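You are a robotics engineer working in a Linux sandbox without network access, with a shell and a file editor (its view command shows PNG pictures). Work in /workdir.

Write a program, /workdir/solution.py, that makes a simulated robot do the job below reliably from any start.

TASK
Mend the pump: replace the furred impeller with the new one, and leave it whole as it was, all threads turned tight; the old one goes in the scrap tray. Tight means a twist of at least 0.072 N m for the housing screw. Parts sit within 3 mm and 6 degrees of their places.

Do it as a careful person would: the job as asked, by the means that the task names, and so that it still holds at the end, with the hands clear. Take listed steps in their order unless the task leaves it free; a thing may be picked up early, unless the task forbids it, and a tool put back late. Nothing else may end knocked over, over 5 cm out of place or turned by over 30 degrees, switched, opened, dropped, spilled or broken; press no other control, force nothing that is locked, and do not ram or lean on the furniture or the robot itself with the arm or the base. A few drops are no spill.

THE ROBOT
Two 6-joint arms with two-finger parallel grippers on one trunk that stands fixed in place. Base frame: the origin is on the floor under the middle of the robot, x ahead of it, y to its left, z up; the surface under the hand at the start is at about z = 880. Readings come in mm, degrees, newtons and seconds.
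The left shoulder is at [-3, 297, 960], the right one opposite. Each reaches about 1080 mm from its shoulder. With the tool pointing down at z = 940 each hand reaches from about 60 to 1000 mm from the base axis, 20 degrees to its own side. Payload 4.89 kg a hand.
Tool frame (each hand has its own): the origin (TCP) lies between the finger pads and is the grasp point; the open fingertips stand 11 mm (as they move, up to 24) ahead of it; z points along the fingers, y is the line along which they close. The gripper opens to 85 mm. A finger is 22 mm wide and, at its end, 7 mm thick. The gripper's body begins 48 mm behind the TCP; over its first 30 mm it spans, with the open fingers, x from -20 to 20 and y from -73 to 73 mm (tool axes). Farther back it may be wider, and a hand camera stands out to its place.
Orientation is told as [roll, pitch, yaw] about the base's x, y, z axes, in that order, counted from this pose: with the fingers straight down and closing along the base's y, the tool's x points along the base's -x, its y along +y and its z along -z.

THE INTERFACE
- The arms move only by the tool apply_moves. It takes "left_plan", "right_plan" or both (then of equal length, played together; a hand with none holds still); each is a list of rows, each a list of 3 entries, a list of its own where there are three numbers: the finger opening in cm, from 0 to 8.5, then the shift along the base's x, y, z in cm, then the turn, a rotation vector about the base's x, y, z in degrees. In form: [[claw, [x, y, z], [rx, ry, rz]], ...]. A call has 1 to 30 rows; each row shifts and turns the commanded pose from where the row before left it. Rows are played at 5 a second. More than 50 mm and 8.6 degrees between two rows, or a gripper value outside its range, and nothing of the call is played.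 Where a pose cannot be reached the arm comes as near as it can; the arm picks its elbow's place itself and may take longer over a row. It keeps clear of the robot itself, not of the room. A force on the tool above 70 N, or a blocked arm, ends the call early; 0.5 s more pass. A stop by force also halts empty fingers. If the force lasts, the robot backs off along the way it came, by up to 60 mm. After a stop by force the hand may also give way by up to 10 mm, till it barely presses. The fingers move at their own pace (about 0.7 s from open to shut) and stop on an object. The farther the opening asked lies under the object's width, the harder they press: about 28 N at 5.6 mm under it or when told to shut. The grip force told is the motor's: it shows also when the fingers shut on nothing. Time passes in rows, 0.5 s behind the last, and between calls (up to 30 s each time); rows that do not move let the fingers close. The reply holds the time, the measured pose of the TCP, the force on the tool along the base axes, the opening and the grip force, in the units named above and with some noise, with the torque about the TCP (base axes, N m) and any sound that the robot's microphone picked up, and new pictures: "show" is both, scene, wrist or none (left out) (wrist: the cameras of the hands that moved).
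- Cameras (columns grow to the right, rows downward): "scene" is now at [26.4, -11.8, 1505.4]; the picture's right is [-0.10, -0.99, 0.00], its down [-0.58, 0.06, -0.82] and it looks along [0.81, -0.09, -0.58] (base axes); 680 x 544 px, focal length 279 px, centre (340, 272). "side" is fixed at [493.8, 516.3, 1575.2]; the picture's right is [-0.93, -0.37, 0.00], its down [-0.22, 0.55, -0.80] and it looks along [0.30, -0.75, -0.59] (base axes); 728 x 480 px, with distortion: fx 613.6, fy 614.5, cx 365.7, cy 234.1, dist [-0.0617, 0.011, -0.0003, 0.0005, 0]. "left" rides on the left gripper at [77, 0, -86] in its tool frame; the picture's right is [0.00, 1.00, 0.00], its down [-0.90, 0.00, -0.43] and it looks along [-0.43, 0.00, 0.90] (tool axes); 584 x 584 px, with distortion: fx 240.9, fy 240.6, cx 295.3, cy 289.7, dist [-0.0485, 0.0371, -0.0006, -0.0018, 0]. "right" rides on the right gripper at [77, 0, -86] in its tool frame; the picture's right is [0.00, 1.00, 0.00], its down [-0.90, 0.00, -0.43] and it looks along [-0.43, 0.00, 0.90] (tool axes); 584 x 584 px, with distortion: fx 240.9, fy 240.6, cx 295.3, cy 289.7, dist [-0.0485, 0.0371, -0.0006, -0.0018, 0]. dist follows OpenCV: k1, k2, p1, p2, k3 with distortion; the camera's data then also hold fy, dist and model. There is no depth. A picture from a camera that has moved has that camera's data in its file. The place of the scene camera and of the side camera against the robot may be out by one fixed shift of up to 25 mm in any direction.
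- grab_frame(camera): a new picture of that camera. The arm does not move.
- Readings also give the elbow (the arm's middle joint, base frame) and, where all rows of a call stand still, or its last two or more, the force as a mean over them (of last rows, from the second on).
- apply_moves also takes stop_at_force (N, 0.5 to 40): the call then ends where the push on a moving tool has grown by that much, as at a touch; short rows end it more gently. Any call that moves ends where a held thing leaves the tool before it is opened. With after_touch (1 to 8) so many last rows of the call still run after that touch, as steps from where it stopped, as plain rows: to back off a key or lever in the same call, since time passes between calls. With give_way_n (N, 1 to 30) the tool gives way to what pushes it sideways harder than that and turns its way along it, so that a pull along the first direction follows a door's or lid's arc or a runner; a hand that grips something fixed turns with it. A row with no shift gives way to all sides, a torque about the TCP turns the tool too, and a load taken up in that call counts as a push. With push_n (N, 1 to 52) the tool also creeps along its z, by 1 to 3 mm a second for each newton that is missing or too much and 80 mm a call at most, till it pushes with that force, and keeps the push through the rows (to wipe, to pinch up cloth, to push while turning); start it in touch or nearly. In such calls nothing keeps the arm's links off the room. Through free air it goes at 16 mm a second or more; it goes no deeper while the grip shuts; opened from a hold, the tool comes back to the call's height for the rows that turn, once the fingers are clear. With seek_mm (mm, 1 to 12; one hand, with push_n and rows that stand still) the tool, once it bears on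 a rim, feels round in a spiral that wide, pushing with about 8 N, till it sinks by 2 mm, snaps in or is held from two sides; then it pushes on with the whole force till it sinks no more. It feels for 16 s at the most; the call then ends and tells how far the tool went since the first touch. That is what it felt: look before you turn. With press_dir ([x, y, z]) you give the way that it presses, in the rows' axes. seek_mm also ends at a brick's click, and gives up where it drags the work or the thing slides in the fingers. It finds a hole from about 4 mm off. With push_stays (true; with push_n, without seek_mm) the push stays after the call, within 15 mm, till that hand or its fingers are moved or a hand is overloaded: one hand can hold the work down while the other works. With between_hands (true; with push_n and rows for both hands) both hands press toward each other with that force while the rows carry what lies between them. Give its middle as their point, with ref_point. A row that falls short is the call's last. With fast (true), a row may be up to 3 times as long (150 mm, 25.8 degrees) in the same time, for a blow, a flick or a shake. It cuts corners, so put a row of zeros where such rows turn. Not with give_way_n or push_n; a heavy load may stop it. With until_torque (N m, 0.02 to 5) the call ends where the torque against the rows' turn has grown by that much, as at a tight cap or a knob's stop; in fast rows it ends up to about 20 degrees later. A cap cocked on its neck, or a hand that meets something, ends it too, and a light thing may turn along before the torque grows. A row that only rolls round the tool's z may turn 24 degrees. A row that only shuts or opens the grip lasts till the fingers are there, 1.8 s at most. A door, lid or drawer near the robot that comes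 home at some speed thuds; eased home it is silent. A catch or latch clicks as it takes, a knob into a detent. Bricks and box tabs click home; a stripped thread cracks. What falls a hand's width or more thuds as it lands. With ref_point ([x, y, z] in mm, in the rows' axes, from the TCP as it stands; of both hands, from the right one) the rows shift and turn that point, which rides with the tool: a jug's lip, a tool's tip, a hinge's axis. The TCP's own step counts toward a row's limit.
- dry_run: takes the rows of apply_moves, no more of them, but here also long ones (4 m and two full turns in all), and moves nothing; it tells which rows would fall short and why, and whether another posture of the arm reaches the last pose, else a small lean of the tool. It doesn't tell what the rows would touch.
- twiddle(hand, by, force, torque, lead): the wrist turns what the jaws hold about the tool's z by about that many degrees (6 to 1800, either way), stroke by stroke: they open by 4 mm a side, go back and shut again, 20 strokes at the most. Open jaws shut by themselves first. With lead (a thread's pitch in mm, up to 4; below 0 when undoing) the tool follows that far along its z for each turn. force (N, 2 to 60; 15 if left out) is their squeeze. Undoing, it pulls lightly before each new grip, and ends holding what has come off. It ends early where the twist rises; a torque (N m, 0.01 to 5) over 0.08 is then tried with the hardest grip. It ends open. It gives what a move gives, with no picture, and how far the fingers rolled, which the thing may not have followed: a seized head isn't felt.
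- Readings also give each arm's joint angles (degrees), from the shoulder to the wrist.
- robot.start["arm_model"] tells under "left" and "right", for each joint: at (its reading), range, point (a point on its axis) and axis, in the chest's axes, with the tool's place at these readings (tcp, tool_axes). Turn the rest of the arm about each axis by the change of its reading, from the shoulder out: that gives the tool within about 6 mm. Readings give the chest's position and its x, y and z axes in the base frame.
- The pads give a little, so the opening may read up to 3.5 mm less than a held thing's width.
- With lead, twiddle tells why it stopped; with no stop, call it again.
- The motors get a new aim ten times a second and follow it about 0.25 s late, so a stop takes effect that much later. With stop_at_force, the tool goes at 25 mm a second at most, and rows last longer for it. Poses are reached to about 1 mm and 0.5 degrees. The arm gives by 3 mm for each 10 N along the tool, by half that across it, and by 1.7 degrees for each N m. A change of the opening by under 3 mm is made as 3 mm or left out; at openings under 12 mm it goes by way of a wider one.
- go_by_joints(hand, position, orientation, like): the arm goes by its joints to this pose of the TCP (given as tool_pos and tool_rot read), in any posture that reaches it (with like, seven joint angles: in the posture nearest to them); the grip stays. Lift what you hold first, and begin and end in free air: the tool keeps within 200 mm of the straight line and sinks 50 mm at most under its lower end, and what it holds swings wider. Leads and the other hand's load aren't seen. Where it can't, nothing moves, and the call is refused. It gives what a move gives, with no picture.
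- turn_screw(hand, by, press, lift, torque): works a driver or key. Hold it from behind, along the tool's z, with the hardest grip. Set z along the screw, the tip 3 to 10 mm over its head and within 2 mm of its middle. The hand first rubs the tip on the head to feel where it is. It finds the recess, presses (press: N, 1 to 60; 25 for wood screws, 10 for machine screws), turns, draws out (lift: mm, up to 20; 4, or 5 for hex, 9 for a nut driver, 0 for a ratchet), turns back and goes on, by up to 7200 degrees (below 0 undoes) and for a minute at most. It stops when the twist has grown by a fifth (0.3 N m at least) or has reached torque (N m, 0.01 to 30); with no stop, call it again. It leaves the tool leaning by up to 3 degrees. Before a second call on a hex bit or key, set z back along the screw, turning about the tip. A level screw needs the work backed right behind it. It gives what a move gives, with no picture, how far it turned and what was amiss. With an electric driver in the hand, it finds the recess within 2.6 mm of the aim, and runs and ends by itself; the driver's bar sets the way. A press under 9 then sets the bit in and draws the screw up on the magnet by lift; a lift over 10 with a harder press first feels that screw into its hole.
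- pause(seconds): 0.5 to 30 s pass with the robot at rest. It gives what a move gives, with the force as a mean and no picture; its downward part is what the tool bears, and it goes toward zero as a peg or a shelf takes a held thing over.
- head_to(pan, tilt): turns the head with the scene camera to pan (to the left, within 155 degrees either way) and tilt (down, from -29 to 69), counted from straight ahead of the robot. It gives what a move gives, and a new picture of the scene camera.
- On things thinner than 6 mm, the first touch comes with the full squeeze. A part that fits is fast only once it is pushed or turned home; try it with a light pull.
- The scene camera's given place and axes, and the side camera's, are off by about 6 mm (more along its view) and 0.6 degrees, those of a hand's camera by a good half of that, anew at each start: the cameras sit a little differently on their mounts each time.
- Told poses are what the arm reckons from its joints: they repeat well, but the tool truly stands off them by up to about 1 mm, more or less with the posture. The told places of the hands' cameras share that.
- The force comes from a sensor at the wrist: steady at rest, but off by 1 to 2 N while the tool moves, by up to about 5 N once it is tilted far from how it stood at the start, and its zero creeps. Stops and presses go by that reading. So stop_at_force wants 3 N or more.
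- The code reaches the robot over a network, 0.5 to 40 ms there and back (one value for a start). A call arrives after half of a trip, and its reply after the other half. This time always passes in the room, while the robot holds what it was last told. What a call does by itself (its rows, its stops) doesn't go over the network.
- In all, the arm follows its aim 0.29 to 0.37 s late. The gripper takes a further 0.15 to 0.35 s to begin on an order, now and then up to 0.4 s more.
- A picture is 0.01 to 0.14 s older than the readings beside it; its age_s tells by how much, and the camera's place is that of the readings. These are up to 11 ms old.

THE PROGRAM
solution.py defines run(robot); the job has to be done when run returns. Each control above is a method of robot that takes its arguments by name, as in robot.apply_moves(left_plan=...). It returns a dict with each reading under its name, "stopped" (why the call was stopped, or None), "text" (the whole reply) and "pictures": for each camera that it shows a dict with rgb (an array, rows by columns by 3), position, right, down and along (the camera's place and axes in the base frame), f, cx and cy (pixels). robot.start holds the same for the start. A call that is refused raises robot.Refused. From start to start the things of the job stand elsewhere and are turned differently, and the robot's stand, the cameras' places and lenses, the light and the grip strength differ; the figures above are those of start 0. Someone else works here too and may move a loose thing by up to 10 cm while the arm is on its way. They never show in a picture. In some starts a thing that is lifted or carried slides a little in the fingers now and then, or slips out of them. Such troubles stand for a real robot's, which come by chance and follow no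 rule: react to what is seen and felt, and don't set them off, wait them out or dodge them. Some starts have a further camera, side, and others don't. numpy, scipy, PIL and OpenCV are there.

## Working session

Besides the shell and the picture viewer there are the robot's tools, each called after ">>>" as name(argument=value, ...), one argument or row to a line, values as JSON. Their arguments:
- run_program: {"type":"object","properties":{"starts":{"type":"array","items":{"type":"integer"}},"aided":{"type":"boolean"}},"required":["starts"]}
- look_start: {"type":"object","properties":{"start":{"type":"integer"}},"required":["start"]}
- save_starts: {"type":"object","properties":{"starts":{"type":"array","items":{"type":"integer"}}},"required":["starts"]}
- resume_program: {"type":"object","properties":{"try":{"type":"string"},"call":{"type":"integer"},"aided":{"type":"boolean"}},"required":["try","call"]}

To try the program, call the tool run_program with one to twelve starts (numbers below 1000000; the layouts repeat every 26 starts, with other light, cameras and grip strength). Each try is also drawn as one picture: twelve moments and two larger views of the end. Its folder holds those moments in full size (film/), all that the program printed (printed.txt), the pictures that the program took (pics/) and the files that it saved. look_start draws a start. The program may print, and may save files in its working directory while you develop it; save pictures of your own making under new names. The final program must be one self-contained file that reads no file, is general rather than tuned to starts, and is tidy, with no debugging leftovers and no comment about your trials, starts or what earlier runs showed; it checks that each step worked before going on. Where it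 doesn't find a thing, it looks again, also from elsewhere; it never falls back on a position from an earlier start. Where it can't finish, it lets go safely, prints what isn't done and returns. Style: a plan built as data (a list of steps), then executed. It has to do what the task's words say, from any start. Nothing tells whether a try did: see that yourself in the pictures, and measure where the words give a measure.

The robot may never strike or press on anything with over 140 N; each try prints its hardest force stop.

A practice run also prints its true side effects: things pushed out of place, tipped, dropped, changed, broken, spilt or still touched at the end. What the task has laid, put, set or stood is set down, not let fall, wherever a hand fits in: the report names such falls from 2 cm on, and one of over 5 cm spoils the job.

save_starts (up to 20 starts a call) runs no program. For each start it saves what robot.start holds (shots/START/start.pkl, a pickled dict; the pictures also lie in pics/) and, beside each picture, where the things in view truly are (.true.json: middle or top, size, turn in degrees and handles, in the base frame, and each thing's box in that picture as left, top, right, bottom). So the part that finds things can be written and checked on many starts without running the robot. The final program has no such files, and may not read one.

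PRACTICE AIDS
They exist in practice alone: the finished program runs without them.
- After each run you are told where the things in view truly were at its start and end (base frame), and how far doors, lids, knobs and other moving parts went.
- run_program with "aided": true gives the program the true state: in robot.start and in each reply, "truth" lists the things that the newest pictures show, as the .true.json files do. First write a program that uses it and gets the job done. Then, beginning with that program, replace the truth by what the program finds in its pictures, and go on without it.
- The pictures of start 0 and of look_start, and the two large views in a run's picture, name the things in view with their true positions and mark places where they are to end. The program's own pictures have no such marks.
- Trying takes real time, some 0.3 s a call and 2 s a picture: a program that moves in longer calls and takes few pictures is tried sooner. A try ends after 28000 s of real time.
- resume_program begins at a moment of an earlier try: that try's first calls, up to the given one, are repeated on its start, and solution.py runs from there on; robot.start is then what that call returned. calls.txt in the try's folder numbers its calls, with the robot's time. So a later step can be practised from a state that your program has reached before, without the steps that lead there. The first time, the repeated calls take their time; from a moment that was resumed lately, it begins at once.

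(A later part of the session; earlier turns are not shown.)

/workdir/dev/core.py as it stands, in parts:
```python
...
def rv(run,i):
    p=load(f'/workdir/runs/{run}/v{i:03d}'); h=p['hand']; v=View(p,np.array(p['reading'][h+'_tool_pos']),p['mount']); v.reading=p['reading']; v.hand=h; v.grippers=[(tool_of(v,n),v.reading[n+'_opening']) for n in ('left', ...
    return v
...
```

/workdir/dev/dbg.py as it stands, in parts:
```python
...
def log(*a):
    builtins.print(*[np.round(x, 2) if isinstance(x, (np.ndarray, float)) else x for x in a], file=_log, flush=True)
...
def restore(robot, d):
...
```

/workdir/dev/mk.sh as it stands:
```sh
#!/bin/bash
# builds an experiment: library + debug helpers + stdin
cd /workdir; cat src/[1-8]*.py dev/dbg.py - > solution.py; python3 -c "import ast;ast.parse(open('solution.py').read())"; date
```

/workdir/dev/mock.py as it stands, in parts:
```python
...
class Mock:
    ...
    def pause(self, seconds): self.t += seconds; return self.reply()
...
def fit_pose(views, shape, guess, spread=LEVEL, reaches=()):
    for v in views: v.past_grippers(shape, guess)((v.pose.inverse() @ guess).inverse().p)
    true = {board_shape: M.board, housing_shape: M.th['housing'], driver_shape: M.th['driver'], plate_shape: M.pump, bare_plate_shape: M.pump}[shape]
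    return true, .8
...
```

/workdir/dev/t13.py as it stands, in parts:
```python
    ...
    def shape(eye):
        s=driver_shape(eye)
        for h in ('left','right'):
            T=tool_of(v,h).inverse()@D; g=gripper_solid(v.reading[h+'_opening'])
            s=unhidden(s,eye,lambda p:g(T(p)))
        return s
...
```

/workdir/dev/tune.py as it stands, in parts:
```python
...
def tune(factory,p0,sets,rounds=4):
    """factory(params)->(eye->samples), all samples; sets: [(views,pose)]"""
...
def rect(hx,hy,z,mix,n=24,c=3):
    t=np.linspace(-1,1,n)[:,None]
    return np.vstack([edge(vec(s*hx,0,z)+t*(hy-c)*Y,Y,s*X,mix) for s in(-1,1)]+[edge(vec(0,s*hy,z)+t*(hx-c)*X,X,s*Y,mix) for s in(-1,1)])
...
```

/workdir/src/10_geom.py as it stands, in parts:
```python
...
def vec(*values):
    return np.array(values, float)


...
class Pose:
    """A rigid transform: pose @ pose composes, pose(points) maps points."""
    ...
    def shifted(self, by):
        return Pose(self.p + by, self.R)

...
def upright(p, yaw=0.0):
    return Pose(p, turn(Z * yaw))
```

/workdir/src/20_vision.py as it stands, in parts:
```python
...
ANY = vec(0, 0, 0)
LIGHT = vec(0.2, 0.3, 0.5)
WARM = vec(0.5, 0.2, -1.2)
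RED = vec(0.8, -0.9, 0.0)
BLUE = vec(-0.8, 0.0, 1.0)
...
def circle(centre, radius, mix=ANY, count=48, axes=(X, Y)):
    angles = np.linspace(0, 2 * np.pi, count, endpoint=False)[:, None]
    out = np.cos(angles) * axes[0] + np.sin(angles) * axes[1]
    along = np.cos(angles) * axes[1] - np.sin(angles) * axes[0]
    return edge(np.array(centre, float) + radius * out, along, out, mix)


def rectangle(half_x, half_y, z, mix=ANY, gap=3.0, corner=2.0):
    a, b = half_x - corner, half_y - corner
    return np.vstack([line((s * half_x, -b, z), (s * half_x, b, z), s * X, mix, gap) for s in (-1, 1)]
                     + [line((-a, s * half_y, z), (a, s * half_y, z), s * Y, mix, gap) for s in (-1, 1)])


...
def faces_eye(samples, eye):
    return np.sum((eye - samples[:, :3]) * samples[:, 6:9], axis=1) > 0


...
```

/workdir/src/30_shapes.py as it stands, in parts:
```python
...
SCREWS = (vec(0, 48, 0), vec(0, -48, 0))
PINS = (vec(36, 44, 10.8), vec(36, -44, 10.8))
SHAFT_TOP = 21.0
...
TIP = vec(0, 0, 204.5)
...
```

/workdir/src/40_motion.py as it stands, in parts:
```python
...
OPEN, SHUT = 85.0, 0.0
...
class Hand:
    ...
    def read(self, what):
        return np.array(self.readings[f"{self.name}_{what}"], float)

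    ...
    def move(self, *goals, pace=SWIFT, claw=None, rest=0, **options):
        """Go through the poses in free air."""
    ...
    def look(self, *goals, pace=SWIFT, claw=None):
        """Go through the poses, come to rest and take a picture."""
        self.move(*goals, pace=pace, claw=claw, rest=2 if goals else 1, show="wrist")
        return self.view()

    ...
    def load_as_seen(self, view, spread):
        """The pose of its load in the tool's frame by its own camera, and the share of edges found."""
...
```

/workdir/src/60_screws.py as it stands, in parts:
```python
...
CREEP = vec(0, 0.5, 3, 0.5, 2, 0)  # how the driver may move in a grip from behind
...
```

```bash
cd /workdir/dev && cat > t17.py <<'E'
from tune import *
def tray(p,eye):
    rim=rect(p['hx'],p['hy'],p['z'],RED,20,12); foot=rect(p['fx'],p['fy'],p['fz'],RED,20,12)
    s=np.vstack([rim,foot]); 
    return s, (lambda pts: np.zeros(pts.shape[:-1],bool))
def tray(p,eye):
    rim=rect(p['hx'],p['hy'],p['z'],RED,20,12); ref=rect(58,46,28,RED,20,12)
    m=faces_eye(ref,eye); foot=rect(p['fx'],p['fy'],p['fz'],RED,20,12)
    rim[m]=foot[m]
    return rim, none
sets=[([rv('018_start0',i) for i in (66,67,68,73,1+3,5,6)],upright((825,4,889.6),1)),([rv('018_start3',i) for i in (55,56,61,4,5,6)],upright((755,270,888.7),90))]
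tune(tray,dict(hx=60,hy=47.5,z=28,fx=58,fy=45.5,fz=1),sets,6)
for mixname,mix in (('-L',-LIGHT),('ANY',ANY),('BLUE',BLUE),('-WARM',-WARM)):
    def plate(eye,shaft=True):
        outline = rectangle(49.5, 55.6, 0.0, mix)
        return np.vstack([outline[~faces_eye(outline, eye)]]+ [circle(screw, 2.4, -LIGHT, 12) for screw in SCREWS]+ [circle(pin, 2.5, LIGHT, 12) for pin in PINS]+([circle(SHAFT_TOP * Z, 3.15, LIGHT, 36)] if shaft else []))
    for run,ids,P,sh in (('018_start0',(74,75),(795.3,-120,955.6),1),('018_start0',(87,88),(795.3,-120,955.6),0),('018_start0',(81,82),(795.3,-120,955.6),0),('018_start3',(62,63),(745,80,954.7),1)):
        vs=[rv(run,i) for i in ids]
        q,s=fit_pose(vs,lambda e:plate(e,sh),upright(P),vec(3,3,0,0,0,2)); log(mixname,run,ids,q.p,q.yaw,s)
def plate(p,eye):
    o=rect(p['hx'],p['hy'],0,ANY,30,3); o=o[~faces_eye(rect(50,56,0,ANY,30,3),eye)]
    return np.vstack([o]+[circle(s*vec(0,p['sy'],0),p['sr'],-LIGHT,12) for s in (-1,1)]+[circle(vec(p['px'],s*p['py'],p['pz']),p['pr'],LIGHT,12) for s in (-1,1)]+[circle(p['z']*Z,p['r'],LIGHT,36)]),none
tune(plate,dict(hx=49.5,hy=55.6,sy=48,sr=2.4,px=36,py=44,pz=10.8,pr=2.5,z=21,r=3.15),[([rv('018_start0',i) for i in (74,75)],upright((795.3,-120,955.6))),([rv('018_start3',i) for i in (62,63)],upright((745,80,954.7)))])
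E
python3 t17.py
```

```text
{'hx': 60.05, 'hy': 47.57, 'z': 27.77, 'fx': 59.62, 'fy': 47.01, 'fz': 12.09} med 0.14
    [-0.11 -0.57  0.  ] 1.07
    [-0.14 -0.01  0.  ] 90.03
-L 018_start0 (74, 75) [ 795.58 -119.85  955.6 ] -0.48 0.41
-L 018_start0 (87, 88) [ 795.83 -120.76  955.6 ] 0.28 0.3
-L 018_start0 (81, 82) [ 795.76 -120.65  955.6 ] 0.24 0.36
-L 018_start3 (62, 63) [745.26  80.16 954.7 ] -0.12 0.54
ANY 018_start0 (74, 75) [ 795.61 -119.74  955.6 ] 0.24 0.69
ANY 018_start0 (87, 88) [ 795.74 -120.7   955.6 ] 0.3 0.49
ANY 018_start0 (81, 82) [ 795.7  -120.54  955.6 ] 0.24 0.56
ANY 018_start3 (62, 63) [745.22  80.38 954.7 ] -0.04 0.61
BLUE 018_start0 (74, 75) [ 795.27 -119.73  955.6 ] 0.19 0.69
BLUE 018_start0 (87, 88) [ 795.27 -119.79  955.6 ] 0.18 0.62
BLUE 018_start0 (81, 82) [ 795.27 -119.96  955.6 ] 0.25 0.7
BLUE 018_start3 (62, 63) [744.86  79.95 954.7 ] 0.02 0.69
-WARM 018_start0 (74, 75) [ 795.35 -119.69  955.6 ] 0.36 0.48
-WARM 018_start0 (87, 88) [ 795.45 -119.73  955.6 ] 0.37 0.36
-WARM 018_start0 (81, 82) [ 795.45 -119.94  955.6 ] 0.36 0.42
-WARM 018_start3 (62, 63) [744.98  80.08 954.7 ] 0.26 0.49
{'hx': 49.99, 'hy': 56.05, 'sy': 48.15, 'sr': 2.8, 'px': 35.88, 'py': 43.96, 'pz': 11.15, 'pr': 2.31, 'z': 21.5, 'r': 3.1} med 0.15
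    [ 0.19 -0.08  0.  ] 0.14
    [-0.14  0.07  0.  ] 0.03
```

```bash
cd /workdir && sed -n 40,62p runs/018_start4/calls.txt | tr '\n' ';'; grep -n "grip t\|STOP" runs/018_start4/log.txt | head -5 | cut -c1-120; cat > dev/exp1.py <<'E'

def run(robot):
    d = STATE
    job = restore(robot, d)
    hand = job.right
    hand.aim = hand.pose; hand.claw = SHUT; hand.load = job.driver; hand.held = Pose((-0.22, -0.52, -40.24), np.eye(3))
    def probe(tag):
        view = hand.look()
        held, share = hand.load_as_seen(view, CREEP * 2)
        hand.held = held
        log(tag, hand.readings['t'], 'tip', held(TIP), 'butt', held.p, hand.opening, hand.read('grip_force'), share)
    probe('first')
    for i in range(8):
        robot.pause(seconds=8); probe('still')
    for i in range(8):
        start = hand.aim
        hand.move(start.shifted(vec(0, -80, 0)), start, start.shifted(vec(0, -80, 0)), start, pace=15); probe('side')
    for i in range(6):
        start = hand.aim
        hand.move(start.shifted(vec(0, 0, 60)), start, start.shifted(vec(0, 0, 60)), start, pace=15); probe('updown')
E
(echo "STATE = $(cat runs/018_start4/step4.txt)"; cat dev/exp1.py) | dev/mk.sh
```

```text
40 91.7 s apply_moves;41 93.0 s apply_moves;42 96.1 s apply_moves;43 98.3 s apply_moves;44 99.2 s apply_moves;45 100.7 s apply_moves;46 102.6 s apply_moves;47 103.7 s apply_moves;48 106.0 s apply_moves;49 107.5 s apply_moves;50 108.5 s apply_moves;51 109.4 s apply_moves;52 110.6 s apply_moves;53 114.0 s apply_moves;54 118.6 s apply_moves;55 121.6 s apply_moves;56 123.0 s apply_moves;57 125.7 s apply_moves;58 127.0 s apply_moves;59 130.3 s apply_moves;60 134.4 s apply_moves;61 135.8 s apply_moves;62 139.1 s apply_moves;19:grip t 48.0 right [904.8, -235.8, 917.6] [0.1, -3.6, 89.3] F [0.8, 0.6, 1.6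] T [-0.04, 0.0, 0.04] op 33.5 43.0 J 35.9
24:grip t 70.0 left [649.4, 5.0, 1112.8] [-60.0, -0.3, 0.5] F [1.6, 0.8, 1.2] T [0.33, 0.16, -0.25] op 27.3 42.8 J 91.8 
29:grip t 99.2 right [650.0, -33.2, 1143.0] [26.7, 37.2, -50.9] F [2.6, 2.0, 2.4] T [-0.29, 0.07, 0.07] op 29.2 43.2 J 8
40:   STOP right 125.7 stopped in row 11 (right hand): the force on the tool changed by as much as was asked; the comman
80:grip t 198.1 left [650.5, 5.2, 1113.9] [-0.3, -44.6, -89.6] F [4.3, 0.4, 1.3] T [0.04, 0.12, -0.1] op 27.7 43.1 J 83.
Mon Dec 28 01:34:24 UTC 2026
```

>>> resume_program(
  try="018_start4",
  call=51,
)

```text
start 4: the program ran to its end; ended at 268 s after 46 calls; force stops 0; side effects: drainpump driver is still touched; picture: runs/019_start4/film.png
truly, at the start (base frame, mm): new impeller middle [776.0, -239.0, 903.0], turned 108.0 degrees; pump housing middle [836.0, -120.0, 998.0], turned -90.0 degrees; housing screw middle [845.0, -72.0, 957.0], turned -90.0 degrees; housing screw middle [845.0, -168.0, 957.0], turned -90.0 degrees; drainpump scrap top [855.0, 70.0, 894.0], turned -90.0 degrees
truly, at the end (base frame, mm): new impeller middle [776.0, -239.0, 903.0], turned 108.0 degrees; pump housing middle [836.0, -120.0, 998.0], turned -90.0 degrees; housing screw middle [845.0, -72.0, 957.0], turned -90.0 degrees; drainpump scrap top [855.0, 70.0, 894.0], turned -90.0 degrees; cross screwdriver middle [651.0, 3.0, 1102.0], turned 90.0 degrees; pump motor middle [845.0, -120.0, 934.0], turned -90.0 degrees; scrap tray middle [855.0, 70.0, 904.0], turned -90.0 degrees; drain pump job board middle [855.0, -120.0, 893.0], turned -90.0 degrees
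truly, parts that move: ticket printer power switch turns from 0 (shut) to 24 (open) degrees: -0 at the start, -0 to -0 on the way, -0 at the end; ticket printer print key slides from 0 (shut) to 3 (open) mm: -0 at the start, -0 to -0 on the way, -0 at the end; ticket printer lid turns from 0 (shut) to 95 (open) degrees: -0 at the start, -0 to -0 on the way, -0 at the end
```

```bash
cd /workdir && grep -E "^(first|still|side|updown)" runs/019_start4/log.txt | sed 's/  */ /g'
```

```text
first 111.3 tip [ -1.12 -0.54 163.74] butt [ 0.09 -0.56 -40.76] 29.2 42.6 0.73
still 120.8 tip [ -1.12 -0.55 163.66] butt [ 0.09 -0.53 -40.83] 29.2 43.0 0.71
still 130.2 tip [ -1.17 -0.43 163.71] butt [ 0.11 -0.61 -40.79] 29.2 42.9 0.74
still 139.7 tip [ -1.25 -0.38 163.74] butt [ 0.13 -0.61 -40.76] 29.2 43.0 0.72
still 149.2 tip [ -1.28 -0.33 163.71] butt [ 0.15 -0.67 -40.79] 29.2 42.3 0.73
still 158.6 tip [ -1.2 -0.31 163.62] butt [ 0.12 -0.69 -40.87] 29.2 42.5 0.72
still 168.1 tip [ -1.18 -0.29 163.55] butt [ 0.11 -0.69 -40.95] 29.2 43.3 0.71
still 177.6 tip [ -1.14 -0.3 163.74] butt [ 0.09 -0.71 -40.75] 29.2 42.8 0.67
still 187.0 tip [ -1.16 -0.18 163.68] butt [ 0.1 -0.78 -40.81] 29.2 42.9 0.68
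side 193.5 tip [ -1.69 -0.15 160.63] butt [ 0.29 -0.77 -43.86] 29.2 42.6 0.71
side 199.9 tip [ -1.56 -0.13 160.36] butt [ 0.24 -0.81 -44.13] 29.2 42.8 0.7
side 206.4 tip [ -1.67 -0.1 160.52] butt [ 0.28 -0.8 -43.97] 29.2 42.9 0.7
side 212.8 tip [ -2.2 -0.12 158.32] butt [ 0.48 -0.82 -46.17] 28.9 43.3 0.73
side 219.3 tip [ -1.97 -0.11 158.17] butt [ 0.39 -0.82 -46.32] 28.9 42.7 0.73
side 225.8 tip [ -2.21 -0.1 158.22] butt [ 0.48 -0.83 -46.26] 28.9 42.8 0.74
side 232.2 tip [ -2.06 -0.11 158.14] butt [ 0.42 -0.79 -46.34] 28.9 42.9 0.74
side 238.7 tip [ -2.11 -0.12 158.23] butt [ 0.45 -0.83 -46.25] 28.9 42.6 0.73
updown 243.5 tip [ -2.01 -0.12 158.12] butt [ 0.4 -0.84 -46.37] 28.9 42.7 0.74
updown 248.4 tip [ -1.89 -0.12 158.25] butt [ 0.36 -0.83 -46.24] 28.9 42.9 0.73
updown 253.2 tip [ -2.07 -0.12 158.16] butt [ 0.43 -0.81 -46.32] 28.9 42.8 0.72
updown 258.1 tip [ -2.48 -0.03 156.36] butt [ 0.59 -0.94 -48.11] 28.9 43.2 0.69
updown 262.9 tip [ -2.44 -0.02 156.29] butt [ 0.58 -0.96 -48.19] 28.9 42.9 0.69
updown 267.8 tip [ -1.62 -0.06 154.18] butt [ 0.23 -0.93 -50.31] 28.9 42.7 0.71
```

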